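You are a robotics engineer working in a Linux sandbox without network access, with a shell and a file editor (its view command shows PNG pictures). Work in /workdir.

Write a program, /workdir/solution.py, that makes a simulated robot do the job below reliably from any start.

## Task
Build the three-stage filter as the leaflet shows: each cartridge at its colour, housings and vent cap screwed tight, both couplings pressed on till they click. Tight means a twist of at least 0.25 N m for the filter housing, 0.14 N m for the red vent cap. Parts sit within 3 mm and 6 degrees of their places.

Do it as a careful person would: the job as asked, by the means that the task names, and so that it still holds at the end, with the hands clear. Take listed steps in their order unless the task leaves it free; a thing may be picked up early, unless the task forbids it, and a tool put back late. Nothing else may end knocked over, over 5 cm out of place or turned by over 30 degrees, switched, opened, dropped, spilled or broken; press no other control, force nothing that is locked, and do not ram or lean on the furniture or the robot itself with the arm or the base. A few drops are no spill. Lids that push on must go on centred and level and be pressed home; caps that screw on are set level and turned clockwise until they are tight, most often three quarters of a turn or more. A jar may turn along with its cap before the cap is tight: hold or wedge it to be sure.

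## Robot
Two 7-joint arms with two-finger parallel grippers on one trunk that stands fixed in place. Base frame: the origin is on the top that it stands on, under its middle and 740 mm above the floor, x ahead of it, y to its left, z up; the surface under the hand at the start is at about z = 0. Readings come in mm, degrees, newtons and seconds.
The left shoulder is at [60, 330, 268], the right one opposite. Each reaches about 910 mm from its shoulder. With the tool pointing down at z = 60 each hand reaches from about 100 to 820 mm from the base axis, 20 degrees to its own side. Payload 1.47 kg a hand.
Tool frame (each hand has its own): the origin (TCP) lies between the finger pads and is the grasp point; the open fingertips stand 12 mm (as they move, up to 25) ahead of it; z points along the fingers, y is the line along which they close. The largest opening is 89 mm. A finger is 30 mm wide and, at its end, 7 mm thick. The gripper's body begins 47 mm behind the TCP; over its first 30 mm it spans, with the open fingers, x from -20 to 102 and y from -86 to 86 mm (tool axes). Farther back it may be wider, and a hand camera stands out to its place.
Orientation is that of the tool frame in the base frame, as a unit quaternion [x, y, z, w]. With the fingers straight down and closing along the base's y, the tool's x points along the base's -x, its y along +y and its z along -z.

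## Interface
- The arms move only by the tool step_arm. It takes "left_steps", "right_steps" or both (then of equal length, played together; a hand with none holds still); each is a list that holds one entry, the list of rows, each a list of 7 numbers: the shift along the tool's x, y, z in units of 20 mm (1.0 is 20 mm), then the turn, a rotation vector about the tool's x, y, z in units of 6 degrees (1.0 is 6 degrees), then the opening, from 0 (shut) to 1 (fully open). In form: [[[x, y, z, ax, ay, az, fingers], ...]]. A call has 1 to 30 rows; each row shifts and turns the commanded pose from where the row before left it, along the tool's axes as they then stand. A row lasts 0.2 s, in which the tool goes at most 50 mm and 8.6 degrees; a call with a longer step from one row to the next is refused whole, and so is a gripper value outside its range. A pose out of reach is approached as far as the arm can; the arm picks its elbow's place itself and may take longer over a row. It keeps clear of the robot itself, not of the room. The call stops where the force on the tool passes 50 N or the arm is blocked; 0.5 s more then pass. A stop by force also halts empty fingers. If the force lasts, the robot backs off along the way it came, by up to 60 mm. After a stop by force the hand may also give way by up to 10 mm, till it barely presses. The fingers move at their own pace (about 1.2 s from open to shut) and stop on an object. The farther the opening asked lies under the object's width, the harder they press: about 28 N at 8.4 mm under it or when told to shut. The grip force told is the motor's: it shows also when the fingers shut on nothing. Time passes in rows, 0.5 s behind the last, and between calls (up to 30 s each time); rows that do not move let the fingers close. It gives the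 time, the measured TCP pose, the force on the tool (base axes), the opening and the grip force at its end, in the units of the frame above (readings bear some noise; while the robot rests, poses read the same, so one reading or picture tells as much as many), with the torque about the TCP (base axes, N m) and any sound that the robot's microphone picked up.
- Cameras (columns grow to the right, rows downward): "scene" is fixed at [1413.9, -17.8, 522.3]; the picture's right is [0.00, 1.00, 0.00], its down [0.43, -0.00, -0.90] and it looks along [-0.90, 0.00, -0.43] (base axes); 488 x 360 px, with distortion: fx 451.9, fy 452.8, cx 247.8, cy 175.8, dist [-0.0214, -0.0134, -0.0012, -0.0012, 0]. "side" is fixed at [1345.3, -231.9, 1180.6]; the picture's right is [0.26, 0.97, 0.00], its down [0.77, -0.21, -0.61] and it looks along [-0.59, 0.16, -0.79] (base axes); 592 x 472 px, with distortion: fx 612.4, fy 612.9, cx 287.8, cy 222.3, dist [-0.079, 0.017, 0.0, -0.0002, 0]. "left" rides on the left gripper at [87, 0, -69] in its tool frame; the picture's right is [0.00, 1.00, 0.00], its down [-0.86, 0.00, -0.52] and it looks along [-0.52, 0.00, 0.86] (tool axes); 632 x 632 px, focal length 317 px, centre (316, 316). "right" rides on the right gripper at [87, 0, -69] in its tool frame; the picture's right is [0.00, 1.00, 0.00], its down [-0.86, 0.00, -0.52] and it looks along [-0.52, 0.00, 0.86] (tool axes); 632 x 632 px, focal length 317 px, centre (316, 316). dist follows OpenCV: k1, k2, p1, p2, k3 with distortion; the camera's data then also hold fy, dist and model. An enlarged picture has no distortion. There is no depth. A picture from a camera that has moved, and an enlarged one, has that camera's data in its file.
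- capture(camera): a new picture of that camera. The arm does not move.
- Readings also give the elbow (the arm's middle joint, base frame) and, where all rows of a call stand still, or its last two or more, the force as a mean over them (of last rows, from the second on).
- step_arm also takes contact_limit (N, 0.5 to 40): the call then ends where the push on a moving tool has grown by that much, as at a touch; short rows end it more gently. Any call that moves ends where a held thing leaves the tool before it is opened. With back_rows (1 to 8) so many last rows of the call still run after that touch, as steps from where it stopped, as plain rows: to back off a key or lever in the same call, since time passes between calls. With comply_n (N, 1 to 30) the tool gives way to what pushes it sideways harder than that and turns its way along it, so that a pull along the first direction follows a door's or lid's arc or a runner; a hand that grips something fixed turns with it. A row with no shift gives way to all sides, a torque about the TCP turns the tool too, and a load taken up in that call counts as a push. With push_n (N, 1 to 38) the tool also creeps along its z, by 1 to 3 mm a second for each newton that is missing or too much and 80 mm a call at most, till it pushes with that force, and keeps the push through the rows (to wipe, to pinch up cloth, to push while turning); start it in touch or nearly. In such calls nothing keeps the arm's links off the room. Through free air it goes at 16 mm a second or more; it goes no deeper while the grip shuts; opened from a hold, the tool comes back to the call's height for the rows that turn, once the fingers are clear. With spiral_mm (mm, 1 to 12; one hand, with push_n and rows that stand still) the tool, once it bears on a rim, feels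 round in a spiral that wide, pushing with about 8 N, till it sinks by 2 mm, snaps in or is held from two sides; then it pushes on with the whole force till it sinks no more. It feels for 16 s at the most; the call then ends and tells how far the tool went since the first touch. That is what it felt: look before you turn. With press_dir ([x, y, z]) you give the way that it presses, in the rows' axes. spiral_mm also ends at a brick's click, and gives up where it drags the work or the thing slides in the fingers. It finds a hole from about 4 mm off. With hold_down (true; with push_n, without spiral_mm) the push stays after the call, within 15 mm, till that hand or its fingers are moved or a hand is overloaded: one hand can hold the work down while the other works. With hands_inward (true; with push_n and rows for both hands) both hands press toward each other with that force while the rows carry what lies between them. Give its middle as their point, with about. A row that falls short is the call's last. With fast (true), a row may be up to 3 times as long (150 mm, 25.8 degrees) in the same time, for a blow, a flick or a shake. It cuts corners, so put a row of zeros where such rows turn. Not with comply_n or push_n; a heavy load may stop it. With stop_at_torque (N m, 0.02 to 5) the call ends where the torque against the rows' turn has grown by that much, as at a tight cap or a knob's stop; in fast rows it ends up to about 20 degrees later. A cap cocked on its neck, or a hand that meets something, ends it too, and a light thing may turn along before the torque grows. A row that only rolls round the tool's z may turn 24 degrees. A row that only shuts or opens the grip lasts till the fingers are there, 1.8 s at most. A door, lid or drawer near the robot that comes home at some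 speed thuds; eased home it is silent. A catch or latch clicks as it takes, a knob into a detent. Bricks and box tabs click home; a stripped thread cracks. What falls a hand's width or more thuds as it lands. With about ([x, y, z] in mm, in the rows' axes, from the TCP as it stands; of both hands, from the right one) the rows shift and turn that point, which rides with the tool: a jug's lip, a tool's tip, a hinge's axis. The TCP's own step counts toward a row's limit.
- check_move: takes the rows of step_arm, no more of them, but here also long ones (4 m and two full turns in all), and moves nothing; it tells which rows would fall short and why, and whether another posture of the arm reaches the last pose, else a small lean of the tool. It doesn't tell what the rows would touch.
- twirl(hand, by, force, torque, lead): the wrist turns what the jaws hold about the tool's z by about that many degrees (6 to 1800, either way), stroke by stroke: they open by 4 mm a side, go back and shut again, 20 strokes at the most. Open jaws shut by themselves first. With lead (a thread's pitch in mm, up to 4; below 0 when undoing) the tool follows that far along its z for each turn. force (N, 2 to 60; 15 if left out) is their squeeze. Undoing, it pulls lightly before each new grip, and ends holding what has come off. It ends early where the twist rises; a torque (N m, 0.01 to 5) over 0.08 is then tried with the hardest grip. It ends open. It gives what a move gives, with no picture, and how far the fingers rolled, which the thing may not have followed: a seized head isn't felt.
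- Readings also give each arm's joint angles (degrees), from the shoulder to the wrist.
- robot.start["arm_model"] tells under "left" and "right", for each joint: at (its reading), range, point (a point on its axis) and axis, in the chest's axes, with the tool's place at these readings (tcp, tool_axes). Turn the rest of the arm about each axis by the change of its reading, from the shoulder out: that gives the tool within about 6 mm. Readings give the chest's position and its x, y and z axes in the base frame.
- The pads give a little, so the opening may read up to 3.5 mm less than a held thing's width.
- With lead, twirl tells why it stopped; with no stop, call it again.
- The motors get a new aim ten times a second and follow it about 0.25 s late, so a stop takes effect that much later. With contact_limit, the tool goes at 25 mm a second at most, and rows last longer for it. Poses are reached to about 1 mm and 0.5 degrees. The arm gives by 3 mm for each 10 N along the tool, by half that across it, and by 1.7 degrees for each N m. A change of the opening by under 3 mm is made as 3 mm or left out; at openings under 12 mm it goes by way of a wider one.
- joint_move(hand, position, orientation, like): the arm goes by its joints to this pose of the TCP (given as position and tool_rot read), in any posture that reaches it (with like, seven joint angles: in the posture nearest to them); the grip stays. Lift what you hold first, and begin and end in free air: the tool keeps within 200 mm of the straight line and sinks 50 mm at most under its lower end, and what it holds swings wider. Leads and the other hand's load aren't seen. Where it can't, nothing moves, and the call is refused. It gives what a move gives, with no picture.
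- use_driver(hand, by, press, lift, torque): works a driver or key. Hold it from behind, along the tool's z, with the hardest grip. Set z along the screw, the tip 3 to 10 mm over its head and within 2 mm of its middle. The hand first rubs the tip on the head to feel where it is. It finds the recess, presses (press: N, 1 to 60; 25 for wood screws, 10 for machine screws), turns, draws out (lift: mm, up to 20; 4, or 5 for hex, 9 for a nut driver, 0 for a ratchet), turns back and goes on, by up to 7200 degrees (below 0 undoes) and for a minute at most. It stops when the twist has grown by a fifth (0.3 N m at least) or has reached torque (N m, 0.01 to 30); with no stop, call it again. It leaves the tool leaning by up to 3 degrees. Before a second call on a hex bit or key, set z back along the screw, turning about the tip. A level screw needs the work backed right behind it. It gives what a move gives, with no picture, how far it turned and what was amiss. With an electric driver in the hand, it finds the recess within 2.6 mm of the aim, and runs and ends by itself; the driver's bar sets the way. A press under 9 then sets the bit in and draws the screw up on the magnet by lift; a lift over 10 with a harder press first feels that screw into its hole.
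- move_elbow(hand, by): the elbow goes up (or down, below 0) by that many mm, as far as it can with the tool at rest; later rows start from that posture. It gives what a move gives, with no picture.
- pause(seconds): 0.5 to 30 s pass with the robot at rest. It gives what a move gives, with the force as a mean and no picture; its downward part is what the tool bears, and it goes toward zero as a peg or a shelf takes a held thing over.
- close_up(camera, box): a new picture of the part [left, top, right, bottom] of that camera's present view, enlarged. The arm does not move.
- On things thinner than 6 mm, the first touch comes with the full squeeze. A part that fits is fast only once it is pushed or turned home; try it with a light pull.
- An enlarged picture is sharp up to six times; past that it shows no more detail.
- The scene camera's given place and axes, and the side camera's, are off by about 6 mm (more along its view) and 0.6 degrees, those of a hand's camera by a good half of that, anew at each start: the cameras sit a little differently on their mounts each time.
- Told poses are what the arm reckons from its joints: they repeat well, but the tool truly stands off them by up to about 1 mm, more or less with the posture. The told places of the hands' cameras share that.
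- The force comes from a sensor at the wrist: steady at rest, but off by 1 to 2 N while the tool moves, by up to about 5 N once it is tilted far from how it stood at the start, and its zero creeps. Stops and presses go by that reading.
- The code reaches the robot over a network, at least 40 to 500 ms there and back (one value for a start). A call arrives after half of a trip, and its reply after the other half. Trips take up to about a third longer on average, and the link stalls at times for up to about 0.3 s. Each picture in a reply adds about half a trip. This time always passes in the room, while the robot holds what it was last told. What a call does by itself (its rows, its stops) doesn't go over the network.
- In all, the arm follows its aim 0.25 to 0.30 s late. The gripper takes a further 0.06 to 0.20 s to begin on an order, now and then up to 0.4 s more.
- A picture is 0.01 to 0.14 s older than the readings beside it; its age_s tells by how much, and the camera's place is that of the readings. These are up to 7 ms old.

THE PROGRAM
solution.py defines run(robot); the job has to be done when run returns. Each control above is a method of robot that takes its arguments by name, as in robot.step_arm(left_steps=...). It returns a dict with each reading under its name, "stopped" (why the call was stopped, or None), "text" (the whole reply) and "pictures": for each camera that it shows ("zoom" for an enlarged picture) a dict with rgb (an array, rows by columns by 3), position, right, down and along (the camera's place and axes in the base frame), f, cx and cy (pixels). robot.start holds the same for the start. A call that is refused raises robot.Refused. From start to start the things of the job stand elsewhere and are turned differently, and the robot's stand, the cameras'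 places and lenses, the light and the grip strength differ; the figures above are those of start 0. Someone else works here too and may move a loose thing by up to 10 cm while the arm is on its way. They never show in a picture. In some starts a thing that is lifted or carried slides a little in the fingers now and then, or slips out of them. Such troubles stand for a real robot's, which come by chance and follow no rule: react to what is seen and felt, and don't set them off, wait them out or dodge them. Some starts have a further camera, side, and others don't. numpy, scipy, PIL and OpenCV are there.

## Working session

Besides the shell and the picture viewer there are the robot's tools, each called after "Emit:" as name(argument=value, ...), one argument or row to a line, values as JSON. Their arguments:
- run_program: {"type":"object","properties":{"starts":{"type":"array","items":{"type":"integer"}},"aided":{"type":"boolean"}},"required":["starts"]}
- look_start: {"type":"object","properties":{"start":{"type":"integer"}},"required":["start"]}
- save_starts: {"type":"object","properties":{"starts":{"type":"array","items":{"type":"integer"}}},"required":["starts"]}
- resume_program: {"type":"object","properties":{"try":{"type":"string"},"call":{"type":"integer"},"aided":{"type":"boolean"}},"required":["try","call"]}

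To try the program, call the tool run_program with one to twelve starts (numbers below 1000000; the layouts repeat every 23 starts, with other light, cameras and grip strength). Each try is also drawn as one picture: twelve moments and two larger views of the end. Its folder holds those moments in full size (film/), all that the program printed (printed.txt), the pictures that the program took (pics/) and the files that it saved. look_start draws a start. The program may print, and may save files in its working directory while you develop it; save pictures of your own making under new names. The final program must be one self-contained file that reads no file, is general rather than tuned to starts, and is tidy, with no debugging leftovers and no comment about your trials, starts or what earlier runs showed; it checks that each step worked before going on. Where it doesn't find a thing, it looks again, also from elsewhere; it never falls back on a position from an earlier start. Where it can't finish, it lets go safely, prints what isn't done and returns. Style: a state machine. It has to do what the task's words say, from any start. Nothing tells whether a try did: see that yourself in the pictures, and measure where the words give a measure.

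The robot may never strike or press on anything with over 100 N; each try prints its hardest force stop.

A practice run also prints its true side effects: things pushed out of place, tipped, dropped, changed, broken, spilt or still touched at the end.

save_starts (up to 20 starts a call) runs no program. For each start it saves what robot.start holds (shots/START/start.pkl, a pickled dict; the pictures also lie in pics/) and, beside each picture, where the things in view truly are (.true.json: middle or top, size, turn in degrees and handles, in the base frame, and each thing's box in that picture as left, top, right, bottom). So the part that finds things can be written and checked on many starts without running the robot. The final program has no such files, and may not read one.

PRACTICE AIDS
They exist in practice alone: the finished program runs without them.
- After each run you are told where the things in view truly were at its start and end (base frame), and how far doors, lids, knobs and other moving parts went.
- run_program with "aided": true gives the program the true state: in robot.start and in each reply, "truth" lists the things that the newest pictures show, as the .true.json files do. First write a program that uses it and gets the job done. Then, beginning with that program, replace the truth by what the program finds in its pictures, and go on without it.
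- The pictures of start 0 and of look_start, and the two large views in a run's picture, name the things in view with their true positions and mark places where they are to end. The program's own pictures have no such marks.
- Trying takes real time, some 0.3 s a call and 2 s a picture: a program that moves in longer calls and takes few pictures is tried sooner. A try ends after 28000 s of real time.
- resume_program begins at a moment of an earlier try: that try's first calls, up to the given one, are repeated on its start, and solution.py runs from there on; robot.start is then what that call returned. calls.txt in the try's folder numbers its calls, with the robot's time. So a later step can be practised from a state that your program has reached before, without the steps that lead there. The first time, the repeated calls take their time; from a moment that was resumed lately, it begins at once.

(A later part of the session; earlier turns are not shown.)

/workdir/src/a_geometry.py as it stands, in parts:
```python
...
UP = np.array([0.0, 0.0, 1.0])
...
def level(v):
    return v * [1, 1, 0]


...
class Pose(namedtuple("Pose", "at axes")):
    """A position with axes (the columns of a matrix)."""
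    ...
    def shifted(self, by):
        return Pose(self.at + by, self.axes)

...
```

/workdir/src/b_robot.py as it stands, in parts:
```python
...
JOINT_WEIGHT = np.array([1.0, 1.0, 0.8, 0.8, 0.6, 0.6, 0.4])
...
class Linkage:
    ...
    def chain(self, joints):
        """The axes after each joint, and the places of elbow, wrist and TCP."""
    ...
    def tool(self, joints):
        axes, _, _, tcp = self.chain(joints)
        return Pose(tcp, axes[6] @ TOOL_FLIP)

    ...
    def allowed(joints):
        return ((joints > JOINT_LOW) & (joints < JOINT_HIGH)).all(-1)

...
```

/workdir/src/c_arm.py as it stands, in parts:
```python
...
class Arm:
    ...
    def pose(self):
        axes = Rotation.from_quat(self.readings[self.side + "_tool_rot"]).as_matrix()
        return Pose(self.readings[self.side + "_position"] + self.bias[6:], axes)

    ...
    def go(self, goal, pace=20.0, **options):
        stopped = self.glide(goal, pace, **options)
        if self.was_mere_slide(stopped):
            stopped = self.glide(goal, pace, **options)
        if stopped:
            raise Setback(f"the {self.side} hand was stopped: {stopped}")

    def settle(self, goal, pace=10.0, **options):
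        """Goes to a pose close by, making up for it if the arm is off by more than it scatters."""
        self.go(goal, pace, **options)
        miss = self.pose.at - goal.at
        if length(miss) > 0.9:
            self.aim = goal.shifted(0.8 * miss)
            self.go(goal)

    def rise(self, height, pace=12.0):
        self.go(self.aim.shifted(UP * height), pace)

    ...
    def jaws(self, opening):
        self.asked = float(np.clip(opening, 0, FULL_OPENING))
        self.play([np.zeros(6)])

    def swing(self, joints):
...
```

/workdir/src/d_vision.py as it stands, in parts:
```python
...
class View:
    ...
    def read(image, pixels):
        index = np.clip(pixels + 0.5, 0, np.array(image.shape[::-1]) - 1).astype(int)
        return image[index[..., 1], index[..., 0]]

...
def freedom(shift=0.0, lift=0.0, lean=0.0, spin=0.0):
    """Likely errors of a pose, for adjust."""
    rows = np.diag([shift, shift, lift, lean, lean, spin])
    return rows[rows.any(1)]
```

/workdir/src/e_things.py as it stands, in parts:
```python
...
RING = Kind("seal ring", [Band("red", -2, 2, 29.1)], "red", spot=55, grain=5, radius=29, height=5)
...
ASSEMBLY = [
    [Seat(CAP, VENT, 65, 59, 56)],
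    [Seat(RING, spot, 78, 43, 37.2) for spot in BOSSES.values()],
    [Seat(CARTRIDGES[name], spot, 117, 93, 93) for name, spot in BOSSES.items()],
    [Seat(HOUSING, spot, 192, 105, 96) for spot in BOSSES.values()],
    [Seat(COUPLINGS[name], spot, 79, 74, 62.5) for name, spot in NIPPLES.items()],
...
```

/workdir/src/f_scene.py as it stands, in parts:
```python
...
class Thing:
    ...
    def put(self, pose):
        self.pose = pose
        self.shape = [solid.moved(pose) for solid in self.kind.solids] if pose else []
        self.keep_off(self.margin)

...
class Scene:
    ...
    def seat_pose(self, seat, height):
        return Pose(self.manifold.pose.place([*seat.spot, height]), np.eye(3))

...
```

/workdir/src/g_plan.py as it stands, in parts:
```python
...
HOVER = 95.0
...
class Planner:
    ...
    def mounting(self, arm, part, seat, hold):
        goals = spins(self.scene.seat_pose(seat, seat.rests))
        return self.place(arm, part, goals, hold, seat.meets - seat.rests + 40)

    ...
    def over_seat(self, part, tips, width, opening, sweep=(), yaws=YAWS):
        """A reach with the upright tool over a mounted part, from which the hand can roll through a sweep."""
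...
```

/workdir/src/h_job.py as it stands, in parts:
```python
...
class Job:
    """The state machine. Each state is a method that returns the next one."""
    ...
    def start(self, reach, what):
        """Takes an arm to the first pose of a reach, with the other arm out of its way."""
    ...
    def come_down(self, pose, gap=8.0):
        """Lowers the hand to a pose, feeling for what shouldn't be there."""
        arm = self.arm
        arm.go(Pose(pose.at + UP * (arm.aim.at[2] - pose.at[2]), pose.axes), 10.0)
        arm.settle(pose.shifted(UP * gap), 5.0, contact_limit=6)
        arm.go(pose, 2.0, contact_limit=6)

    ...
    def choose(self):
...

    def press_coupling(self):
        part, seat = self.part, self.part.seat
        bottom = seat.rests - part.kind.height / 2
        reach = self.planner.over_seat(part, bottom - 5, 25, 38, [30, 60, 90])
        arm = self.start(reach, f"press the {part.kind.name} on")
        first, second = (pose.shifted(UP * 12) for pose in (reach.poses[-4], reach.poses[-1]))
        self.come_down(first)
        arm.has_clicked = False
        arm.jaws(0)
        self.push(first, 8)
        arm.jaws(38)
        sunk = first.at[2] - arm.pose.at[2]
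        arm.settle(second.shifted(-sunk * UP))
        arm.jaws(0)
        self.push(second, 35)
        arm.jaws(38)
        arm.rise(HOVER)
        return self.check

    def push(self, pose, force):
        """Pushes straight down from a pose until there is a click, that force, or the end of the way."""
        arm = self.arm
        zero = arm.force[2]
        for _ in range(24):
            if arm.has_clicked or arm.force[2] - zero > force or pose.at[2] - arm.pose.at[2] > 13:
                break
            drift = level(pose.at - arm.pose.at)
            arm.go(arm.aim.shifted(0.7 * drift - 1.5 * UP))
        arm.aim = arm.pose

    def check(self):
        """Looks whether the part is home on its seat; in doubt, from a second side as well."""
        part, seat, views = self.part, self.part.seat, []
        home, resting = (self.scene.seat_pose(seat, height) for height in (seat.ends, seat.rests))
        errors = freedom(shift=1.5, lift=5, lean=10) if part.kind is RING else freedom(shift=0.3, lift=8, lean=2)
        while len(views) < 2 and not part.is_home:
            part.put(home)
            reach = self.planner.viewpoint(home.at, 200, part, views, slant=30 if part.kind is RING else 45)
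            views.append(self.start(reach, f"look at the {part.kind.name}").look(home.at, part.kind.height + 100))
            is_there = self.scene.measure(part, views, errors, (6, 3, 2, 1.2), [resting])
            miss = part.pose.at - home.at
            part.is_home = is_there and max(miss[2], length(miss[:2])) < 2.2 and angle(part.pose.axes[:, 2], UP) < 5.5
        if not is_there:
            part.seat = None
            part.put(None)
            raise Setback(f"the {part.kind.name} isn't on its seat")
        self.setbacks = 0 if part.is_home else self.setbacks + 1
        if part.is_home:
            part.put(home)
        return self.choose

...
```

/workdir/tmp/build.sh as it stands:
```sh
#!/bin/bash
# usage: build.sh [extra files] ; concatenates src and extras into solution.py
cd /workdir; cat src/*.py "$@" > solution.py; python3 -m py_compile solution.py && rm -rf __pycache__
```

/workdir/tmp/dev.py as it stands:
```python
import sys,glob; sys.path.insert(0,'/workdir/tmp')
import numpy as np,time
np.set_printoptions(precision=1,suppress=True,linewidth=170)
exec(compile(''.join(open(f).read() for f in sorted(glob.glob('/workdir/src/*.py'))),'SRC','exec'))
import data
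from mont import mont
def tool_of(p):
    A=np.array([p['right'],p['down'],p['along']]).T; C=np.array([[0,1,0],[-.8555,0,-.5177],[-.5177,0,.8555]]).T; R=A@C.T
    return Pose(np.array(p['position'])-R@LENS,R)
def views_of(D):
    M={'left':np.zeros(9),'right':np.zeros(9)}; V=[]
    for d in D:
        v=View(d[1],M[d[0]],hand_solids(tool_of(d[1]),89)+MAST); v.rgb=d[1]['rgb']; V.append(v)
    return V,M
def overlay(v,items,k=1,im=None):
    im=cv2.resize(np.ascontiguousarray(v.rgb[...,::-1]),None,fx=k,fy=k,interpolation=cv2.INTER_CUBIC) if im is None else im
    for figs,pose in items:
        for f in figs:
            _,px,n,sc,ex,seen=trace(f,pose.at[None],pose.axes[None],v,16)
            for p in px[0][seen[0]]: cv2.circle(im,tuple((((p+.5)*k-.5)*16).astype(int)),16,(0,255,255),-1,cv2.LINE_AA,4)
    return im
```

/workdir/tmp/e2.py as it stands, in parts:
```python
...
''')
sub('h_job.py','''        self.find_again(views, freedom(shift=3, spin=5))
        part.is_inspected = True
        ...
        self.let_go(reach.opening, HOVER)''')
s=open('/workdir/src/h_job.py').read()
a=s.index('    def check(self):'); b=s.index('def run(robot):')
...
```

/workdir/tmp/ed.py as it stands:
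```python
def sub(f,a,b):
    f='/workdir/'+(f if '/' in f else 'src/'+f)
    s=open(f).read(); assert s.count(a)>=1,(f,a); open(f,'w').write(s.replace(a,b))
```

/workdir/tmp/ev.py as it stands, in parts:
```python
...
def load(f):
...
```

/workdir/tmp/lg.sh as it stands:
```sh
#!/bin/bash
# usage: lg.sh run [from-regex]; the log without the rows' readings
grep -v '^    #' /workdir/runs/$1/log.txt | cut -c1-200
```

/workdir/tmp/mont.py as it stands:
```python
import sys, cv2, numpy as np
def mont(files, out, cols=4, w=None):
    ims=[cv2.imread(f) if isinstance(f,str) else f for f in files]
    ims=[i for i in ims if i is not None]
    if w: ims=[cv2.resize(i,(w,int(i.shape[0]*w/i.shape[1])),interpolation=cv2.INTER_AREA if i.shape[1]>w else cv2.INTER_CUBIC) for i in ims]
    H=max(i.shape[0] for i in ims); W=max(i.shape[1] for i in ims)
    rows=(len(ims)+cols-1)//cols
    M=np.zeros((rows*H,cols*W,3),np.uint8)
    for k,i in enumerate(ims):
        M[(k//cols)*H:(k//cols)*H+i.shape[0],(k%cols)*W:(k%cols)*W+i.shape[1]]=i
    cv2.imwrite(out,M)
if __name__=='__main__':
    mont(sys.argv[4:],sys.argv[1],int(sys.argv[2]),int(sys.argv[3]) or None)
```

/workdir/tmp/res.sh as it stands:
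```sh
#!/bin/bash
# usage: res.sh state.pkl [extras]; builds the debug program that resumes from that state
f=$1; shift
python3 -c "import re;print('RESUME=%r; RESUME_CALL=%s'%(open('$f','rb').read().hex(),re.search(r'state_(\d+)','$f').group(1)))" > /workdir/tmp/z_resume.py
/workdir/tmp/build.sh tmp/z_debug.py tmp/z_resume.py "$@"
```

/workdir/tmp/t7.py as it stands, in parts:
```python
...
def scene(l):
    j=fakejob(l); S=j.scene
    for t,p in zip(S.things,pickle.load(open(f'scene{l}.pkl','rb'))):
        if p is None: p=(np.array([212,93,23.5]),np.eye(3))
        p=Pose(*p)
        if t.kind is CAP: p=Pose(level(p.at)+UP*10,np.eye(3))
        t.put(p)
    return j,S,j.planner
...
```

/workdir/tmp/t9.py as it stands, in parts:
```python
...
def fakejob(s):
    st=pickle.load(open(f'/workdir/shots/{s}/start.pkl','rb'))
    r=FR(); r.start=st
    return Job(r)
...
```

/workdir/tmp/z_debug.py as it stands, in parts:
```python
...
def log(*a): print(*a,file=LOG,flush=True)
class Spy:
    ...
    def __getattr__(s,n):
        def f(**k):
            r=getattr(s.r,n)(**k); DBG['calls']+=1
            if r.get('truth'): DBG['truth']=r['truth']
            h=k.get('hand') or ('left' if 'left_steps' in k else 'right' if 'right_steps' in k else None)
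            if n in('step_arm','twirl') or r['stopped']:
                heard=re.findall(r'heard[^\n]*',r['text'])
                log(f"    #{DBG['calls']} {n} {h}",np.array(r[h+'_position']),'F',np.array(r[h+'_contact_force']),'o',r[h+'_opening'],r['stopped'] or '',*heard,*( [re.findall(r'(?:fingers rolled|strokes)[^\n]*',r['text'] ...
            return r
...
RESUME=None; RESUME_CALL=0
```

```bash
cd /workdir; ls runs | tail -9; ls runs/040_start27 runs/040_start31 2>/dev/null | head; cat > tmp/st.sh <<'EOF'
#!/bin/bash
# usage: st.sh run 'from-regex' nlines [occurrence]
n=$(grep -n -- "$2" /workdir/runs/$1/log.txt | sed -n "${4:-1}p" | cut -d: -f1)
sed -n "$n,$((n+$3))p" /workdir/runs/$1/log.txt | sed 's/stopped in row \([0-9]*\) ([a-z]* hand): the force on the tool changed by as much as was asked.*/TOUCH \1/; s/step_arm //; s/(the readings are.*//; s/cpu=.*wall=[0-9]*//' | cut -c1-170
EOF
chmod +x tmp/st.sh; tmp/st.sh 040_start25 '^press_coupling' 75
```

```text
039_start27
040_start23
040_start25
040_start27
040_start28
040_start29
040_start30
040_start31
040_start32
runs/040_start27:
calib.pkl
d_001_inspect.jpg
d_002_fetch.jpg
d_003_inspect.jpg
d_004_fetch.jpg
d_005_set_on_seat.jpg
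d_006_check.jpg
d_007_tip_ring.jpg
d_008_fetch_ring.jpg
press_coupling call 643 t=1790  blue coupling
    #648 left [700.2  21.1 140.9] F [-0.3  0.2 -0.2] o 38.1  
    #649 left [700.2  21.1 140.9] F [-0.2 -0.2 -0.4] o 38.1  
    #650 left [701.   20.9  90.6] F [-0.2  0.1 -0.4] o 38.1  
    #651 left [701.1  20.8  82.5] F [-0.2 -0.3 -0.6] o 38.1  
    #652 left [701.2  20.8  83. ] F [-0.4  0.2 -0.4] o 24.8  
    #653 left [701.3  20.7  82.6] F [-1.2  0.   2.2] o 24.8  
    #654 left [701.4  20.8  82.2] F [-3.2  0.1  4. ] o 24.8  
    #655 left [701.3  20.9  82. ] F [-2.1 -0.8  4.5] o 24.8  
    #656 left [701.   20.9  81.4] F [-2.7 -0.7  5.6] o 24.8  
    #657 left [701.   20.9  81.3] F [-3.3 -0.3  7.1] o 24.8  
    #658 left [701.4  20.9  80.8] F [-5.7 -0.3  9.3] o 24.8  
    #659 left [701.1  20.9  80.9] F [-0.7 -0.4 -0.7] o 38.1  
    #660 left [701.5  22.5  73.5] F [-0.2  0.1 -0.6] o 38.1  
    #661 left [701.6  21.1  79.8] F [-0.4 -0.2 -0.7] o 38.1  
    #662 left [701.2  21.7  79.7] F [-2.2  2.   0. ] o 24.8  
    #663 left [701.4  21.8  79.7] F [-5.5  4.3  4.6] o 24.3  
    #664 left [701.4  22.1  79.7] F [-4.7  3.9  4.7] o 24.3  
    #665 left [701.5  22.   79.6] F [-6.7  5.4  6.5] o 24.3  
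    #666 left [701.6  21.9  79.4] F [-7.3  6.6  8.5] o 24.3  
    #667 left [701.4  22.   77.8] F [-8.   6.9  9. ] o 24.3  
    #668 left [701.3  22.   77.7] F [-7.   7.7 10.3] o 24.3  
    #669 left [701.5  22.   76.6] F [-10.    9.5  12.3] o 24.3  
    #670 left [701.2  22.3  72.2] F [-8.7  9.4  8.4] o 24.3  
    #671 left [701.2  22.2  72.2] F [-10.7  10.8   9.8] o 24.3  
    #672 left [701.3  22.2  72.2] F [-14.5  13.1  13.6] o 24.3  
    #673 left [701.3  22.1  72.1] F [-14.4  13.8  15.1] o 24.3  
    #674 left [701.3  22.1  72. ] F [-15.8  14.4  17.5] o 24.3  
    #675 left [701.5  21.8  71.8] F [-17.3  17.   19.1] o 24.3  
    #676 left [701.5  21.8  71.8] F [-18.5  17.4  20.7] o 24.3  
    #677 left [701.5  21.8  71.7] F [-20.1  18.   23.4] o 24.3  
    #678 left [701.5  21.8  71.5] F [-19.8  18.8  24.2] o 24.3  
    #679 left [701.5  21.8  71.4] F [-20.4  19.5  25.7] o 24.3  
    #680 left [701.3  21.7  66.5] F [-20.8  20.8  22.3] o 24.0  heard: snap 
    #681 left [701.   22.   66.4] F [-0.6 -0.1 -0.8] o 38.3  
    #682 left [698.2  15.  146.9] F [-0.6 -0.2 -0.4] o 38.3  
check call 682 t=1852  blue coupling
    #685 left [699.9 143.4 104.7] F [-0.4  0.3 -0.6] o 88.8  
  056_check blue coupling ok=True sc=0.43 at [700.2  21.8  62.6] tilt 6.6 moved [-0.  -0.   0.1] 6.6 err [ 0.2 -0.2 -0.4] ttilt 1
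  057_check blue coupling ok=True sc=0.44 at [700.5  22.   67. ] tilt 0.6 moved [0.3 0.3 4.5] 0.6 err [0.5 0.  4. ] ttilt 1
choose call 691 t=1866  
press_coupling call 691 t=1866  blue coupling
    #694 left [700.4  21.3 140.5] F [-0.4 -0.3 -0.6] o 37.5  
    #695 left [701.   20.7 140.1] F [-0.7 -0.3 -0.6] o 37.5  
    #696 left [701.1  21.2  90.3] F [-0.3 -0.2 -0.7] o 37.5  
    #697 left [700.8  21.   82.1] F [-0.3  0.1 -0.6] o 37.5  
    #698 left [701.1  21.3  82.6] F [ 0.2  0.8 -0.3] o 24.3  
    #699 left [701.1  21.3  82.6] F [-1.2  1.   1.6] o 24.3  
    #700 left [701.3  21.3  82.6] F [-4.5  2.4  5. ] o 24.3  
    #701 left [701.3  21.3  82.6] F [-5.4  3.   6.1] o 24.3  
    #702 left [701.3  21.2  82.6] F [-7.   3.8  9.2] o 24.3  
    #703 left [701.2  21.2  82.5] F [-0.5 -0.1 -0.5] o 37.5  
    #704 left [701.6  20.7  76.7] F [-0.3 -0.1 -0.2] o 37.5  
    #705 left [701.1  20.6  81.7] F [-0.5 -0.4 -0.4] o 37.5  
    #706 left [700.2  21.7  81.6] F [-3.9  1.9  0.8] o 24.3  
    #707 left [700.3  21.6  81.6] F [-9.3  3.9  4.1] o 24.3  
    #708 left [700.4  21.6  81.6] F [-11.9   5.6   6.2] o 24.3  
    #709 left [700.4  21.5  81.6] F [-13.    6.    9.1] o 24.3  
    #710 left [700.5  21.4  81.6] F [-16.5   8.   11.3] o 24.3  
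    #711 left [700.6  21.5  81.6] F [-19.3   8.4  14.6] o 24.3  
    #712 left [700.7  21.4  81.5] F [-22.1  10.   15.8] o 24.3  
    #713 left [700.8  21.3  81.3] F [-23.2  10.3  18.4] o 24.3  
    #714 left [700.9  21.3  81.3] F [-25.8  11.6  20.8] o 24.3  
    #715 left [701.1  21.5  80.9] F [-26.4  12.1  21.6] o 24.0  
    #716 left [701.6  22.1  79. ] F [-26.5  12.9  21.6] o 24.0  
    #717 left [702.   22.3  77.9] F [-25.6  13.   22.1] o 24.0  
    #718 left [702.2  22.6  76.9] F [-26.   15.7  22.8] o 24.0  
    #719 left [702.2  22.6  75.8] F [-25.5  16.4  23.9] o 24.0  
    #720 left [702.2  22.7  75.3] F [-25.5  17.7  25.5] o 24.0  
    #721 left [702.3  22.8  74.8] F [-25.7  18.8  26.5] o 24.0  
    #722 left [702.4  23.   73.3] F [-25.2  21.2  26.4] o 24.0  
    #723 left [702.4  23.   73.2] F [-25.3  22.1  27.4] o 24.0  
    #724 left [702.4  22.8  72.1] F [-26.2  25.3  28.8] o 24.0  
    #725 left [702.4  22.8  71.7] F [-26.1  26.5  30.1] o 24.0  
    #726 left [702.2  22.7  71. ] F [-25.   26.9  30.2] o 24.0  
    #727 left [702.1  22.6  70.1] F [-24.3  27.6  31.1] o 24.0  
```

```bash
cd /workdir && grep -n -B14 -A8 "didn't get the" runs/040_start25/log.txt | sed 's/step_arm //; s/cpu=.*wall=[0-9]*//' | cut -c1-170; grep -n -B14 -A3 "didn't get the" runs/040_start29/log.txt | sed 's/step_arm //; s/cpu=.*wall=[0-9]*//' | cut -c1-170; tmp/lg.sh 040_start29 | tail -42 | sed 's/cpu=.*wall=[0-9]*//'| cut -c1-150 | grep -v '^recover\|^put_back\|^choose'
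```

```text
10-   [('leafl', '[   0.3    0.3 -133. ]'), ('seal ', '[ -0.8   1.8 -11. ]'), ('seal ', '[0.2 0.2 0.3]'), ('seal ', '[0.2 1.7 0.3]'), ('seal ', '[-0.3 -0.   0.3]'), ('hou
11-look_further call 60 t=113  
12-choose call 60 t=113  
13-inspect call 60 t=113  vent cap
14-  001_inspect vent cap ok=True sc=0.80 at [389.3 278.1  10. ] tilt 0.0 moved [-0.  -0.1  0. ] 0.0 err [0.3 0.1 0. ] ttilt 0
15-choose call 69 t=148  
16-  plan vent cap left slant 0 stop None 0s
17-fetch call 69 t=148  vent cap
18-    #73 left [389.5 278.7 127.9] F [0.2 0.1 0. ] o 40.8  
19-  002_fetch vent cap ok=True sc=0.83 at [389.3 279.1  10. ] tilt 0.0 moved [-0.1  1.   0. ] 0.0 err [0.3 1.1 0. ] ttilt 0
20-    #76 left [391.  278.7 128. ] F [0. 0. 0.] o 40.8  
21-    #77 left [390.  278.7  41.6] F [ 0.3 -0.1 -0.1] o 40.8  
22-    #78 left [390.7 278.4  33.3] F [ 0.2 -0.2 -0.1] o 40.8  
23-    #79 left [390.7 278.4  33.4] F [0.  0.2 0.1] o 0.0  
24:SETBACK the fingers didn't get the vent cap
25-recover call 79 t=173  vent cap
26-    #80 left [390.7 278.4  33.4] F [ 0.  -0.1  0.1] o 10.0  
27-    #81 left [390.6 278.5 127.7] F [ 0.3 -0.1 -0.4] o 10.0  
28-choose call 81 t=180  
29-inspect call 81 t=180  vent cap
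30-    #84 left [389.6 155.3 119.2] F [0.1 0.1 0. ] o 88.8  
31-  003_inspect vent cap ok=True sc=0.77 at [324.6 237.   10. ] tilt 0.0 moved [-0.  -0.1  0. ] 0.0 err [0.6 0.  0. ] ttilt 0
32-choose call 92 t=202  
244-  uneven 0.195 at 50 deg
245-choose call 390 t=1023  
246-inspect call 390 t=1023  housing
247-  037_inspect housing ok=True sc=0.59 at [826.  117.5  28.5] tilt 90.0 moved [-0.1 -0.   0. ] 0.2 err [ 0.   0.5 -0.5] ttilt 90
248-  uneven 0.023 at 58 deg
249-choose call 404 t=1052  
250-  plan housing right slant 90 stop None 2s
251-fetch call 404 t=1052  housing
252-    #408 right [ 725.3 -101.7  131.4] F [0.1 0.5 0. ] o 72.4  
253-  038_fetch housing ok=True sc=0.54 at [ 725.4 -101.1   28.5] tilt 90.0 moved [0.1 0.8 0. ] 0.1 err [ 0.4  0.9 -0.5] ttilt 90
254-    #411 right [ 724.7 -100.5  130.8] F [0.1 0.6 0. ] o 72.4  
255-    #412 right [ 724.7 -100.8   44.7] F [0.1 0.7 0.1] o 72.4  
256-    #413 right [ 724.5 -100.5   36.4] F [-0.2  0.6 -0.2] o 72.4  
257-    #414 right [ 724.5 -100.5   36.5] F [0.  0.7 0. ] o 0.0  
258:SETBACK the fingers didn't get the housing
259-recover call 414 t=1078  housing
260-    #415 right [ 724.5 -100.5   36.4] F [0.  0.6 0. ] o 10.0  
261-    #416 right [ 724.9 -100.2  130.3] F [ 0.1  0.5 -0.3] o 10.0  
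  plan housing right slant 120 stop [ 240.  -180.    28.5] 2s
fetch call 521 t=1532  housing
  046_fetch housing ok=True sc=0.60 at [793.  -34.8  28.5] tilt 90.0 moved [ 0.3 -0.   0. ] 0.2 err [-0.   0.2 -0.5] ttilt 90
set_aside call 532 t=1560  housing
  047_set_aside housing sc=0.35>0.43 at [ 240.4 -179.3  123.4] tilt 90.1 moved [-0.   0.9  0. ] 0.0 err [1.4 0.7 0.4] ttilt 90
inspect call 542 t=1586  housing
  048_inspect housing ok=True sc=0.63 at [ 239.3 -179.7   28.5] tilt 90.0 moved [-0. -0.  0.] 0.1 err [ 0.3  0.3 -0.5] ttilt 90
  uneven 0.025 at 62 deg
  plan housing right slant 45 stop None 1s
fetch call 554 t=1609  housing
  049_fetch housing ok=True sc=0.62 at [ 239.5 -180.2   28.5] tilt 90.0 moved [ 0.1 -0.7  0. ] 0.1 err [ 0.5 -0.2 -0.5] ttilt 90
set_on_seat call 567 t=1644  housing
SETBACK joint_move was refused: it found no way there; nothing moved
set_aside call 570 t=1652  housing
SETBACK joint_move was refused: it found no way there; nothing moved
set_aside call 571 t=1656  housing
SETBACK joint_move was refused: it found no way there; nothing moved
set_aside call 572 t=1659  housing
SETBACK joint_move was refused: it found no way there; nothing moved
set_aside call 573 t=1662  housing
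SETBACK joint_move was refused: it found no way there; nothing moved
set_aside call 574 t=1666  housing
SETBACK joint_move was refused: it found no way there; nothing moved
let_down call 575 t=1669  housing
withdraw call 589 t=1758  housing
finish call 593 t=1768  housing
END 593
```

```bash
cd /workdir && for s in 27 31 32; do tail -2 runs/040_start$s/log.txt | cut -c1-150; done; sed -n '565,577p' runs/040_start29/calls.txt | cut -c1-330; echo; grep -n "refus" runs/040_start28/calls.txt | head -3 | cut -c1-300; grep -n -B6 -A2 "refused" runs/040_start28/log.txt | head -40 | cut -c1-150
```

```text
    #281 step_arm right [483.3  -8.5 110. ] F [-0.3 -0.2  0.3] o 89.0  
  023_check seal ring ok=True sc=0.84 at [589.9  -9.6  44.6] tilt 13.0 moved [-0.2 -0.2  7.4] 13.0 err [-0.1  0.4  0.6] ttilt 14
choose call 67 t=105 cpu=31 wall=164 
inspect call 67 t=105 cpu=31 wall=164 vent cap
  manifold [453.8  38.1   0. ] 0.03 [[1.55, -2.44, 8.0, -0.0, -0.21, -0.05, -0.0, -0.17, -1.23], [-2.42, -2.2, 3.14, 0.03, 0.16, 0.29, -0.0, 0.15, -0.
calibrate call 32 t=44 cpu=24 wall=113 
565 1637.8 s step_arm
566 1640.4 s step_arm
567 1644.0 s step_arm
568 1646.9 s joint_move
569 1649.5 s joint_move
570 1652.1 s step_arm
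571 1655.6 s step_arm
572 1658.7 s step_arm
573 1662.2 s step_arm
574 1665.5 s step_arm
575 1669.0 s step_arm
576 1676.2 s step_arm
577 1683.4 s step_arm

166-    #265 step_arm right [558.9   2.8 167.1] F [ 0.1  0.3 -0.2] o 15.6  
167-check call 265 t=595 cpu=109 wall=1433 seal ring
168-    #267 step_arm right [520.5 -71.5 127.1] F [ 0.   0.1 -0.2] o 88.9  
169-  021_check seal ring ok=True sc=0.61 at [589.9 -10.   37.5] tilt 0.5 moved [0.1 0.  0.3] 0.5 err [-0.1  0.   0.5] ttilt 0
170-choose call 269 t=600 cpu=110 wall=1439 
171-inspect call 269 t=600 cpu=110 wall=1439 white cartridge
172:SETBACK joint_move was refused: it found no way there; nothing moved
173-recover call 281 t=624 cpu=111 wall=1464 white cartridge
174-    #282 step_arm left [351.  390.6 725.9] F [-0.6  0.3 -0.8] o 88.9  
--
420-    #666 step_arm right [ 284.3 -127.2  127. ] F [ 0.6  0.3 -0.7] o 40.5  
421-    #667 step_arm right [ 284.1 -126.4   39.8] F [ 0.6  0.3 -0.5] o 40.5  
422-    #668 step_arm right [ 284.3 -126.2   32.1] F [ 0.6  0.5 -0.6] o 40.5  
423-    #669 step_arm right [ 284.3 -126.2   32.2] F [ 0.4  0.5 -0.4] o 24.9  
424-    #670 step_arm right [ 284.1 -127.5  127.7] F [ 0.6  0.4 -1. ] o 24.9  
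425-set_on_seat call 670 t=1764 cpu=188 wall=2984 green coupling
426:SETBACK joint_move was refused: it found no way there; nothing moved
427-recover call 671 t=1767 cpu=189 wall=2988 green coupling
428-    #672 step_arm right [ 581.3 -179.   239.7] F [ 0.   0.4 -0.8] o 24.9  
429-put_back call 672 t=1771 cpu=189 wall=2993 green coupling
430-set_aside call 672 t=1771 cpu=189 wall=2993 green coupling
431:SETBACK joint_move was refused: it found no way there; nothing moved
432-recover call 672 t=1771 cpu=189 wall=2994 green coupling
433-    #673 step_arm right [ 581.8 -178.8  259.5] F [ 0.4  0.2 -0.5] o 24.9  
434-put_back call 673 t=1773 cpu=189 wall=2996 green coupling
435-set_aside call 673 t=1773 cpu=189 wall=2996 green coupling
436:SETBACK joint_move was refused: it found no way there; nothing moved
437-recover call 673 t=1773 cpu=189 wall=2998 green coupling
438-    #674 step_arm right [ 581.3 -179.   279.8] F [ 0.2  0.3 -0.6] o 24.9  
439-put_back call 674 t=1776 cpu=189 wall=3000 green coupling
440-set_aside call 674 t=1776 cpu=190 wall=3000 green coupling
441:SETBACK joint_move was refused: it found no way there; nothing moved
442-recover call 674 t=1776 cpu=190 wall=3001 green coupling
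443-    #675 step_arm right [ 581.7 -178.5  300. ] F [ 0.2  0.5 -0.7] o 24.9  
444-put_back call 675 t=1778 cpu=190 wall=3003 green coupling
445-set_aside call 675 t=1778 cpu=190 wall=3003 green coupling
446:SETBACK joint_move was refused: it found no way there; nothing moved
447-recover call 675 t=1778 cpu=190 wall=3004 green coupling
448-    #676 step_arm right [ 582.1 -178.7  319.5] F [ 0.3  0.4 -0.6] o 24.9  
449-put_back call 676 t=1781 cpu=190 wall=3006 green coupling
```

```bash
cd /workdir && tmp/lg.sh 040_start30 | sed -n '/^press_coupling/,$p' | sed 's/cpu=.*wall=[0-9]*//'| cut -c1-150 | grep -v '^recover\|^put_back\|^choose'; python3 tmp/mont.py tmp/m.png 4 400 runs/040_start25/d_05[4-7]*.jpg $(ls runs/040_start30/d_*check.jpg | tail -4)
```

```text
press_coupling call 674 t=2018  blue coupling
check call 708 t=2081  blue coupling
  061_check blue coupling ok=True sc=0.45 at [249.2  28.3  60.6] tilt 7.0 moved [ 0.1 -0.1 -1.9] 7.0 err [-0.8  0.3 -2.4] ttilt 0
  062_check blue coupling ok=True sc=0.44 at [249.2  28.3  62.2] tilt 1.4 moved [ 0.1 -0.1 -0.3] 1.4 err [-0.8  0.3 -0.8] ttilt 0
  plan green coupling right slant 20 stop None 1s
fetch call 720 t=2102  green coupling
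  063_fetch green coupling ok=True sc=0.35 at [193.5 158.3  23.5] tilt 0.0 moved [ 0.  -2.3  0. ] 0.0 err [-0.5 -1.7 -0.5] ttilt 0
set_on_seat call 733 t=2134  green coupling
  064_set_on_seat green coupling sc=0.34>0.34 at [649.2  27.8 120.4] tilt 0.0 moved [0. 0. 0.] 0.0 err [-0.8 -1.2  0.4] ttilt 0
press_coupling call 743 t=2156  green coupling
check call 780 t=2218  green coupling
  065_check green coupling ok=False sc=0.26 at [649.1  27.5  62.5] tilt 0.0 moved [0. 0. 0.] 0.0 err [-80.9 246.5  49.5] ttilt 90
  066_check green coupling ok=False sc=0.23 at [649.1  27.5  62.5] tilt 0.0 moved [0. 0. 0.] 0.0 err [-80.9 246.5  49.5] ttilt 90
SETBACK the green coupling isn't on its seat
survey call 792 t=2242  green coupling
  manifold [449.1  40.    0. ] -0.12 [[0.47, 2.47, 2.73, -0.61, -0.05, 0.11, -0.35, -0.12, 0.75], [0.05, -1.18, 3.42, -0.17, 0.41, -0.0, 0.35, 0.12, 0
look_further call 818 t=2284  green coupling
inspect call 818 t=2284  green coupling
  067_inspect green coupling ok=True sc=0.57 at [ 730.2 -219.1   12.5] tilt 90.0 moved [0. 0. 0.] 0.1 err [ 0.2 -0.1 -0.5] ttilt 90
  plan green coupling right slant 50 stop None 2s
fetch call 827 t=2306  green coupling
  068_fetch green coupling ok=True sc=0.40 at [ 729.8 -218.7   12.5] tilt 90.0 moved [-0.4  0.4  0. ] 0.3 err [-0.2  0.3 -0.5] ttilt 90
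set_on_seat call 839 t=2339  green coupling
  069_set_on_seat green coupling sc=0.17>0.17 at [649.6  27.3 119.4] tilt 0.1 moved [0. 0. 0.] 0.0 err [-0.4  0.3 -0.6] ttilt 1
press_coupling call 850 t=2364  green coupling
check call 891 t=2430  green coupling
  070_check green coupling ok=True sc=0.52 at [649.5  27.5  61.9] tilt 4.6 moved [ 0.4  0.  -0.6] 4.6 err [-0.5 -0.5 -1.1] ttilt 0
withdraw call 896 t=2439  green coupling
finish call 899 t=2449  green coupling
END 899
```

View /workdir/tmp/m.png

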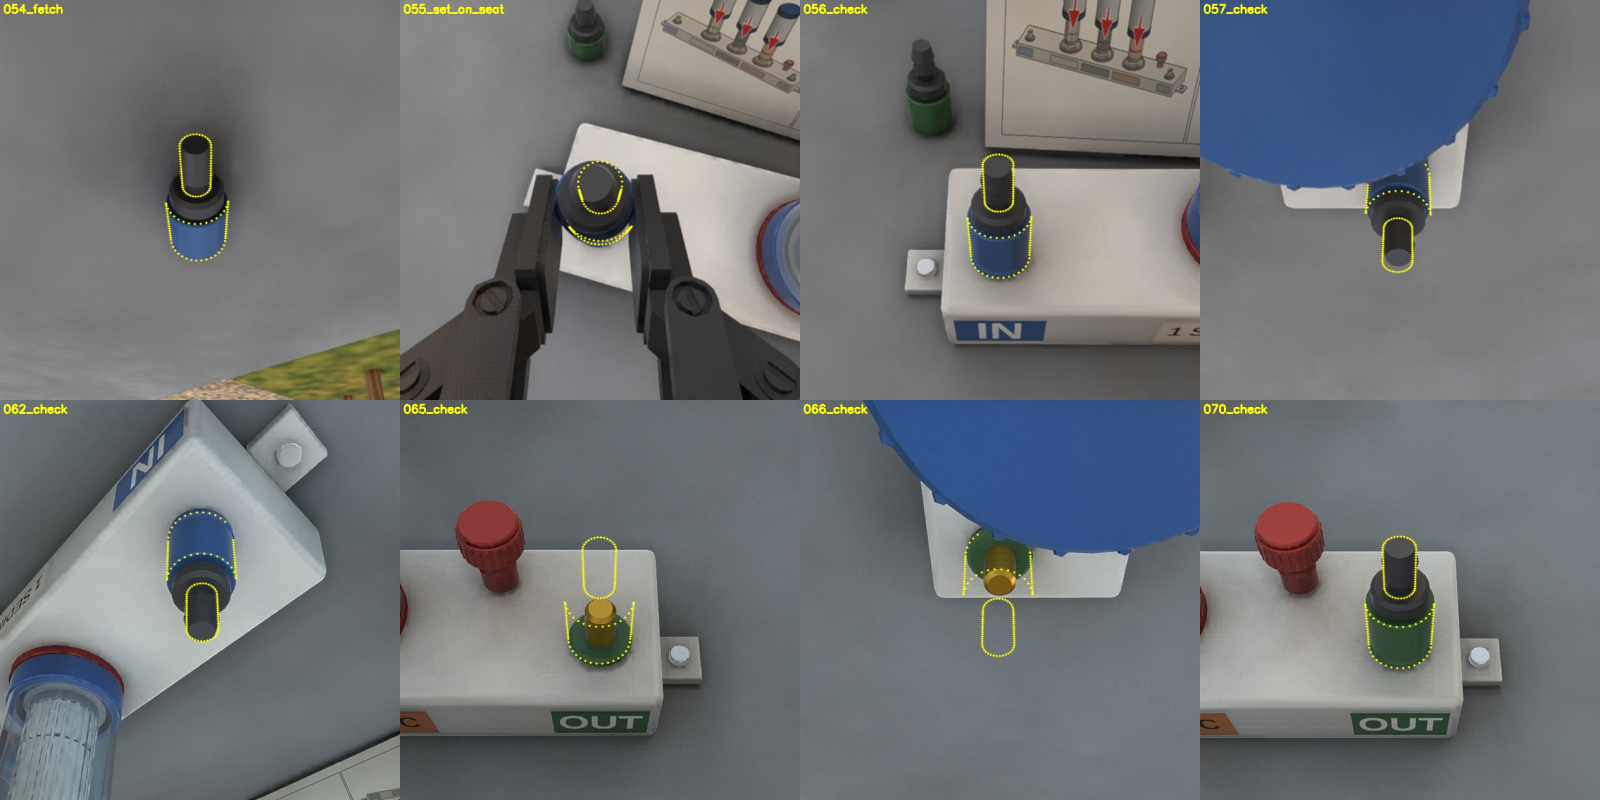

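```bash
cd /workdir && tmp/st.sh 040_start30 '^set_on_seat call 733' 46 | cut -c1-110; tmp/st.sh 040_start23 '^press_coupling' 30 | cut -c1-100
```

```text
set_on_seat call 733 t=2134  green coupling
  064_set_on_seat green coupling sc=0.34>0.34 at [649.2  27.8 120.4] tilt 0.0 moved [0. 0. 0.] 0.0 err [-0.8 -
    #739 right [647.3  21.  118.7] F [-0.7 -0.1 -0.3] o 24.4  
    #740 right [647.2  21.   92.2] F [-0.7 -0.2 -0.3] o 24.4  
    #741 right [647.8  20.2  84.1] F [-0.4  0.1 -0.5] o 24.4 TOUCH 10
    #742 right [647.8  20.2  84.2] F [-0.4  0.1 -0.1] o 34.5  
    #743 right [646.9  21.4 128.5] F [-0.6 -0.4 -0.2] o 34.5  
press_coupling call 743 t=2156  green coupling
    #746 right [649.2  27.1 140.7] F [ 0.1 -0.4  0. ] o 37.7  
    #747 right [649.2  27.1 140.7] F [ 0.2 -0.1 -0.1] o 37.7  
    #748 right [648.6  26.9  89.6] F [ 0.3 -0.5 -0.1] o 37.7  
    #749 right [648.7  26.6  82.1] F [ 0.  -0.3  0.1] o 37.7  
    #750 right [649.5  26.5  82.7] F [ 1.9 -0.2  1.4] o 25.2  
    #751 right [649.2  26.7  81.8] F [ 1.9 -2.5  2.7] o 25.2  
    #752 right [649.1  26.7  81.8] F [ 3.1 -2.3  3.5] o 25.2  
    #753 right [649.2  26.7  81.4] F [ 2.4 -2.8  5.4] o 25.2  
    #754 right [649.6  27.2  80.8] F [ 0.5 -4.2  6.9] o 25.2  
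    #755 right [649.4  27.1  80.5] F [ 2.4 -3.5  7.7] o 24.9  
    #756 right [649.6  27.5  80. ] F [ 1.  -4.6  8.9] o 24.9  
    #757 right [649.4  27.5  79.8] F [ 2.6 -3.6 10. ] o 24.9  
    #758 right [649.4  27.4  79.7] F [-0.2 -0.3  0. ] o 38.0  
    #759 right [645.   28.7  71.9] F [0.1 0.  0.1] o 38.0  
    #760 right [648.3  28.1  78. ] F [ 0.2 -0.4 -0.1] o 38.0  
    #761 right [648.4  28.   77.9] F [-1.4 -2.5  0.7] o 9.6  
    #762 right [648.4  28.   77.9] F [-3.3 -3.6  3.5] o 9.6  
    #763 right [648.5  28.   77.9] F [-5.  -3.   5.4] o 9.6  
    #764 right [648.5  28.   77.9] F [-7.  -4.   7.9] o 9.6  
    #765 right [648.5  28.   77.9] F [-7.8 -4.8  9.3] o 9.6  
    #766 right [648.5  27.9  77.9] F [-8.1 -3.9 11.6] o 9.6  
    #767 right [648.4  27.9  77.9] F [-8.9 -4.3 12.5] o 9.6  
    #768 right [648.5  27.9  77.9] F [-13.   -6.1  16.3] o 9.6  
    #769 right [648.5  27.9  77.9] F [-12.7  -4.9  17.6] o 9.6  
    #770 right [648.5  27.9  77.9] F [-14.3  -5.9  20.2] o 9.6  
    #771 right [648.5  27.9  77.9] F [-15.3  -6.2  21.6] o 9.6  
    #772 right [648.5  27.9  77.9] F [-19.8  -8.   25.5] o 9.6  
    #773 right [648.5  27.9  77.9] F [-19.   -6.9  26. ] o 9.6  
    #774 right [648.5  27.9  77.9] F [-20.7  -8.1  28.9] o 9.6  
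    #775 right [648.5  27.9  77.9] F [-21.9  -8.1  30.1] o 9.6  
    #776 right [648.5  27.9  77.9] F [-26.2 -10.6  34. ] o 9.6  
    #777 right [648.5  27.8  77.9] F [-25.5  -9.1  34.9] o 9.6  
    #778 right [648.5  27.8  77.9] F [-27.5 -10.   37.5] o 9.6  
    #779 right [648.5  27.7  78.1] F [ 0.1 -0.3 -0.3] o 37.7  
    #780 right [652.   23.5 146.9] F [-0.1 -0.3 -0.1] o 37.7  
check call 780 t=2218  green coupling
    #783 right [649.4 -94.1 104.8] F [-1.  -0.3 -1.2] o 88.7  
  065_check green coupling ok=False sc=0.26 at [649.1  27.5  62.5] tilt 0.0 moved [0. 0. 0.] 0.0 err [-80.9 24
  066_check green coupling ok=False sc=0.23 at [649.1  27.5  62.5] tilt 0.0 moved [0. 0. 0.] 0.0 err [-80.9 24
press_coupling call 657 t=1840  blue coupling
    #664 left [299.   27.9 140.7] F [ 0.6 -0.5 -0.3] o 37.6  
    #665 left [299.5  28.9 140.8] F [ 0.6 -0.5 -0.4] o 37.6  
    #666 left [299.6  29.   91.7] F [ 0.6 -0.6 -0.3] o 37.6  
    #667 left [300.   29.6  90.4] F [ 0.7 -0.7 -0.2] o 37.6  
    #668 left [299.8  29.6  81.9] F [ 0.6 -0.6 -0.2] o 37.6  
    #669 left [299.4  29.3  82. ] F [-0.8 -2.1  0.9] o 24.0  
    #670 left [299.2  29.   81.7] F [-1.1 -2.   1.4] o 24.0  
    #671 left [299.3  28.8  80.6] F [-3.3 -2.1  3.1] o 24.0  
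    #672 left [299.1  29.   79.9] F [-4.6 -2.6  5.4] o 24.0  
    #673 left [299.2  29.   79.6] F [-5.2 -2.3  6.8] o 24.0  
    #674 left [299.2  29.1  76.9] F [-5.2 -4.7  3.7] o 24.0  
    #675 left [298.9  29.1  75.9] F [-5.5 -4.7  5.1] o 24.0  
    #676 left [299.2  29.1  75.2] F [-8.  -3.   8.8] o 24.0  
    #677 left [299.2  29.1  74.5] F [-9.5 -3.7 10.7] o 24.0  
    #678 left [299.1  29.2  74.4] F [ 0.9 -0.3 -0.2] o 38.5  
    #679 left [301.6  32.   70.3] F [ 0.7 -0.6 -0.3] o 38.5  
    #680 left [300.8  29.9  73.7] F [ 0.5 -0.8 -0.2] o 38.5  
    #681 left [301.3  29.5  74.1] F [ 1.9 -2.1  0.4] o 24.4  
    #682 left [301.2  29.6  74.1] F [ 4.2 -1.5  3.1] o 24.4  
    #683 left [301.1  29.5  74.1] F [5.2 1.5 7.4] o 24.4  
    #684 left [301.   29.5  74. ] F [6.2 1.6 8.8] o 24.4  
    #685 left [301.   29.5  74. ] F [ 5.8  2.3 11.1] o 24.4  
    #686 left [300.9  29.6  73.5] F [ 6.3  3.2 14. ] o 24.4  
    #687 left [300.8  29.6  73.3] F [ 8.   5.2 16.1] o 24.4  
    #688 left [300.7  29.6  72.9] F [ 8.9  5.9 17.9] o 24.0  
    #689 left [300.9  29.7  69.6] F [10.9  4.2 12.7] o 24.0  heard: snap 
    #690 left [300.9  29.8  69.4] F [ 0.7 -0.6 -0.2] o 38.5  
    #691 left [294.1  29.7 156.5] F [ 0.5 -0.8 -0.3] o 38.5  
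check call 691 t=1895  blue coupling
    #696 left [191.3   5.4 128.9] F [ 0.7 -0.8 -0.1] o 88.9  
```

```bash
cd /workdir && cat tmp/t9.py | head -40; ls runs/040_start28/state_6* runs/040_start29/state_5*; tmp/st.sh 040_start29 '^set_on_seat call 567' 36 | grep -v '^[a-zS]' | cut -c1-100
```

```text
from dev import *
import pickle
class FR: 
    Refused=Exception
def fakejob(s):
    st=pickle.load(open(f'/workdir/shots/{s}/start.pkl','rb'))
    r=FR(); r.start=st
    return Job(r)
if __name__=='__main__':
    j=fakejob(23)
    for arm in j.arms:
        mirror = np.array([1, np.sign(arm.linkage.shoulder[1]), 1])
        for eye, target in SURVEY:
            p=viewing(eye * mirror, target * mirror, -90)
            b=hand_balls(89)
            sol=j.obstacles()
            print(arm.side,p.at,p.axes[:,2],p.axes[:,0],len(arm.linkage.postures(p)),[round(float(clearance(p.place(b[:,:3])[None],b[:,3],[s])[0])) for s in sol])
runs/040_start28/state_65.pkl
runs/040_start28/state_655.pkl
runs/040_start28/state_686.pkl
runs/040_start29/state_521.pkl
runs/040_start29/state_542.pkl
runs/040_start29/state_554.pkl
runs/040_start29/state_589.pkl
    #570 right [ 597.4 -193.9  514.5] F [-0.5  0.6 -1.2] o 55.2  
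    #571 right [ 597.5 -194.4  534.5] F [-0.4  0.4 -1.2] o 55.2  
    #572 right [ 597.4 -193.9  554.5] F [-0.3  0.4 -1.2] o 55.2  
    #573 right [ 596.6 -193.9  574.6] F [-0.7  0.4 -1.4] o 55.2  
    #574 right [ 597.2 -193.9  593.5] F [-0.2  0.6 -1.6] o 55.2  
    #575 right [ 596.7 -193.9  614.3] F [-0.4  0.2 -1. ] o 55.2  
    #576 right [ 594.7 -193.6  568.4] F [-0.4  0.6 -1.2] o 55.2  
    #577 right [ 593.2 -193.8  522.6] F [-0.6  0.4 -1.3] o 55.2  
    #578 right [ 591.1 -194.2  477.3] F [-0.4  0.4 -1.4] o 55.2  
    #579 right [ 589.4 -195.7  431.2] F [-0.5  0.4 -1.2] o 55.2  
    #580 right [ 587.4 -194.5  385.6] F [-0.5  0.6 -1.2] o 55.2  
    #581 right [ 585.2 -195.4  339.4] F [-0.7  0.5 -1.4] o 55.2  
    #582 right [ 584.3 -195.8  294.2] F [-0.4  0.4 -1.2] o 55.2  
```

```bash
cd /workdir && cat > tmp/u4.py <<'EOF'
import sys; sys.path.insert(0,'/workdir/tmp')
from t9 import *
def restore(j,f):
    S=pickle.load(open(f,'rb')); seats=[x for st in ASSEMBLY for x in st]
    for t,(p,k,h,i) in zip(j.scene.things,S['things']): t.put(p and Pose(*p)); t.seat=None if k is None else seats[k]; t.is_home=h; t.is_inspected=i
    j.is_calibrated=True
if __name__=='__main__':
  for s,f in ((28,'040_start28/state_655'),(29,'040_start29/state_554')):
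    j=fakejob(s); restore(j,f'/workdir/runs/{f}.pkl')
    print(j.choose().__name__)
    pick=j.transfer.pick; arm=pick.arm
    m=j.planner.mounting(arm,j.part,j.seat,j.transfer.hold)
    a,b=pick.posture,m.posture
    count = int(np.abs((b - a) * JOINT_WEIGHT).max() / 40) + 1
    for q in np.linspace(a,b,count+1):
        t=arm.linkage.tool(q); print(q,t.at,t.axes[:,2].round(2),arm.linkage.chain(q)[1])
EOF
python3 tmp/u4.py
```

```text
fetch
[  11.1    2.8  -11.6  153.8 -116.8  -46.7   33. ] [ 284.7 -126.6  126.6] [-0.   0.6 -0.8] [ 126.5 -327.8  558.1]
[ 11.8  15.2  -6.8 132.6 -55.1 -16.6  45.3] [ 606.7 -166.1  147.3] [ 0.6  0.3 -0.7] [ 185.8 -310.1  537. ]
[ 12.5  27.6  -2.1 111.4   6.6  13.6  57.7] [ 696.  -214.7  111.2] [ 0.5  0.1 -0.9] [ 238.4 -292.3  503.2]
[13.3 40.   2.6 90.2 68.3 43.7 70. ] [694.8 -40.3 118. ] [ 0.2  0.7 -0.6] [ 282.  -275.1  458.5]
fetch
[ -48.2    0.7   21.5  163.4 -128.   -53.3   18. ] [ 239.1 -204.7  128.7] [ 0.   0.7 -0.7] [ 109.4 -356.4  560.3]
[-26.2   6.4  14.5 142.3 -68.  -16.1  39. ] [ 564.3 -297.9  149.2] [ 0.6  0.1 -0.8] [ 140.6 -355.   553.5]
[ -4.1  12.1   7.4 121.1  -8.   21.1  60. ] [ 650.3 -298.2  177. ] [ 0.4 -0.  -0.9] [ 172.6 -331.4  543.5]
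[17.9 17.8  0.3 99.9 52.  58.3 81. ] [590.1 -14.7 257.2] [-0.   0.7 -0.7] [ 192.8 -286.8  530.9]
```

```bash
cd /workdir && cat > tmp/e3.py <<'EOF'
import sys; sys.path.insert(0,'tmp')
from ed import sub
s=open('/workdir/src/h_job.py').read()
a=s.index('    def press_coupling(self):'); b=s.index('    def check(self):')
s=s[:a]+'''    def press_coupling(self):
        """Starts the coupling upright, held by its sleeve; then, held crosswise by its collar, presses it home."""
        part, seat = self.part, self.part.seat
        reach = self.planner.over_seat(part, seat.ends - 17, 25, 38, [30, 60, 90])
        arm = self.start(reach, f"press the {part.kind.name} on")
        by_sleeve = reach.poses[-4].shifted(UP * (seat.rests - seat.ends))
        self.come_down(by_sleeve)
        arm.has_clicked = False
        sunk = self.push(12)
        if not arm.has_clicked:
            by_collar = reach.poses[-1].shifted(UP * (seat.rests - seat.ends - sunk + 18.5))
            arm.go(Pose(by_collar.at, by_sleeve.axes), 5.0)
            arm.settle(by_collar, 10.0)
            self.push(42)
        arm.rise(HOVER)
        if not arm.has_clicked:
            return self.check
        part.put(self.scene.seat_pose(seat, seat.ends))
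        part.is_home, self.setbacks = True, 0
        return self.choose

    def push(self, force):
        """Grips, pushes down until there is a click or that force, eases off and lets go. Returns the way made."""
        arm = self.arm
        zero, top, opening = arm.force, arm.pose.at[2], arm.asked
        arm.jaws(0)
        for _ in range(45):
            load = arm.force - zero
            if arm.has_clicked or load[2] > force or top - arm.pose.at[2] > 14:
                break
            arm.go(arm.aim.shifted(np.clip(0.2 * level(load), -0.8, 0.8) - 1.5 * UP))
        sunk = top - arm.pose.at[2]
        for _ in range(12):
            load = arm.force - zero
            if load[2] < 2.5:
                break
            arm.go(arm.aim.shifted(0.2 * level(load) + min(0.35 * load[2], 6) * UP))
        arm.jaws(opening)
        return sunk

'''+s[b:]
open('/workdir/src/h_job.py','w').write(s)
sub('h_job.py','''        errors = freedom(shift=1.5, lift=5, lean=10) if part.kind is RING else freedom(shift=0.3, lift=8, lean=2)
''','''        errors = freedom(shift=1.5, lift=5, lean=10) if part.kind is RING else freedom(shift=0.3, lift=8, lean=0.5)
''')
sub('tmp/z_debug.py','''            r=getattr(s.r,n)(**k); DBG['calls']+=1
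''','''            try: r=getattr(s.r,n)(**k)
            except s.Refused as e:
                R=DBG['job'].arms[0].readings; log('  REFUSED',n,k.get('hand'),np.array(k.get('like',[])),np.array(k.get('position',[])),'L',R['left_joint angles'],'R',R['right_joint angles'],e); raise
            DBG['calls']+=1
            if n=='joint_move':
                d=np.array(r[k['hand']+'_joint angles'])-k['like']; log(f"    #{DBG['calls']} joint_move {k['hand']}",np.array(k['like']).round(),np.array(k['position']).round(),*(['OFF',d] if np.abs(d).max()>4 else []))
''')
EOF
python3 tmp/e3.py; cat > tmp/z_exp.py <<'EOF'
def run(robot):
    j=Job(Spy(robot)); DBG['job']=j
    S=pickle.loads(bytes.fromhex(RESUME)); seats=[x for st in ASSEMBLY for x in st]
    for t,(p,k,h,i) in zip(j.scene.things,S['things']): t.put(p and Pose(*p)); t.seat=None if k is None else seats[k]; t.is_home=h; t.is_inspected=i
    for a,m in zip(j.arms,S['mounts']): a.bias[:len(m)]=m; a.asked=a.opening
    for a in j.arms: print(a.side,a.joints,a.pose.at,a.pose.axes[:,2].round(2))
    for a in j.arms:
        q0=a.joints
        for i in range(7):
            for d in (-12,12):
                q=q0.copy(); q[i]+=d
                if not a.linkage.allowed(q) or a.linkage.tool(q).at[2]<200: continue
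                try:
                    a.swing(q); off=np.abs(a.joints-q).max(); a.swing(q0); res=f'ok {off:.0f}'
                except Setback as e: res='NO'
                print(a.side[0],i,d,res,end='; ')
        print()
EOF
tmp/res.sh runs/040_start28/state_655.pkl tmp/z_exp.py
```

```text
(no output)
```

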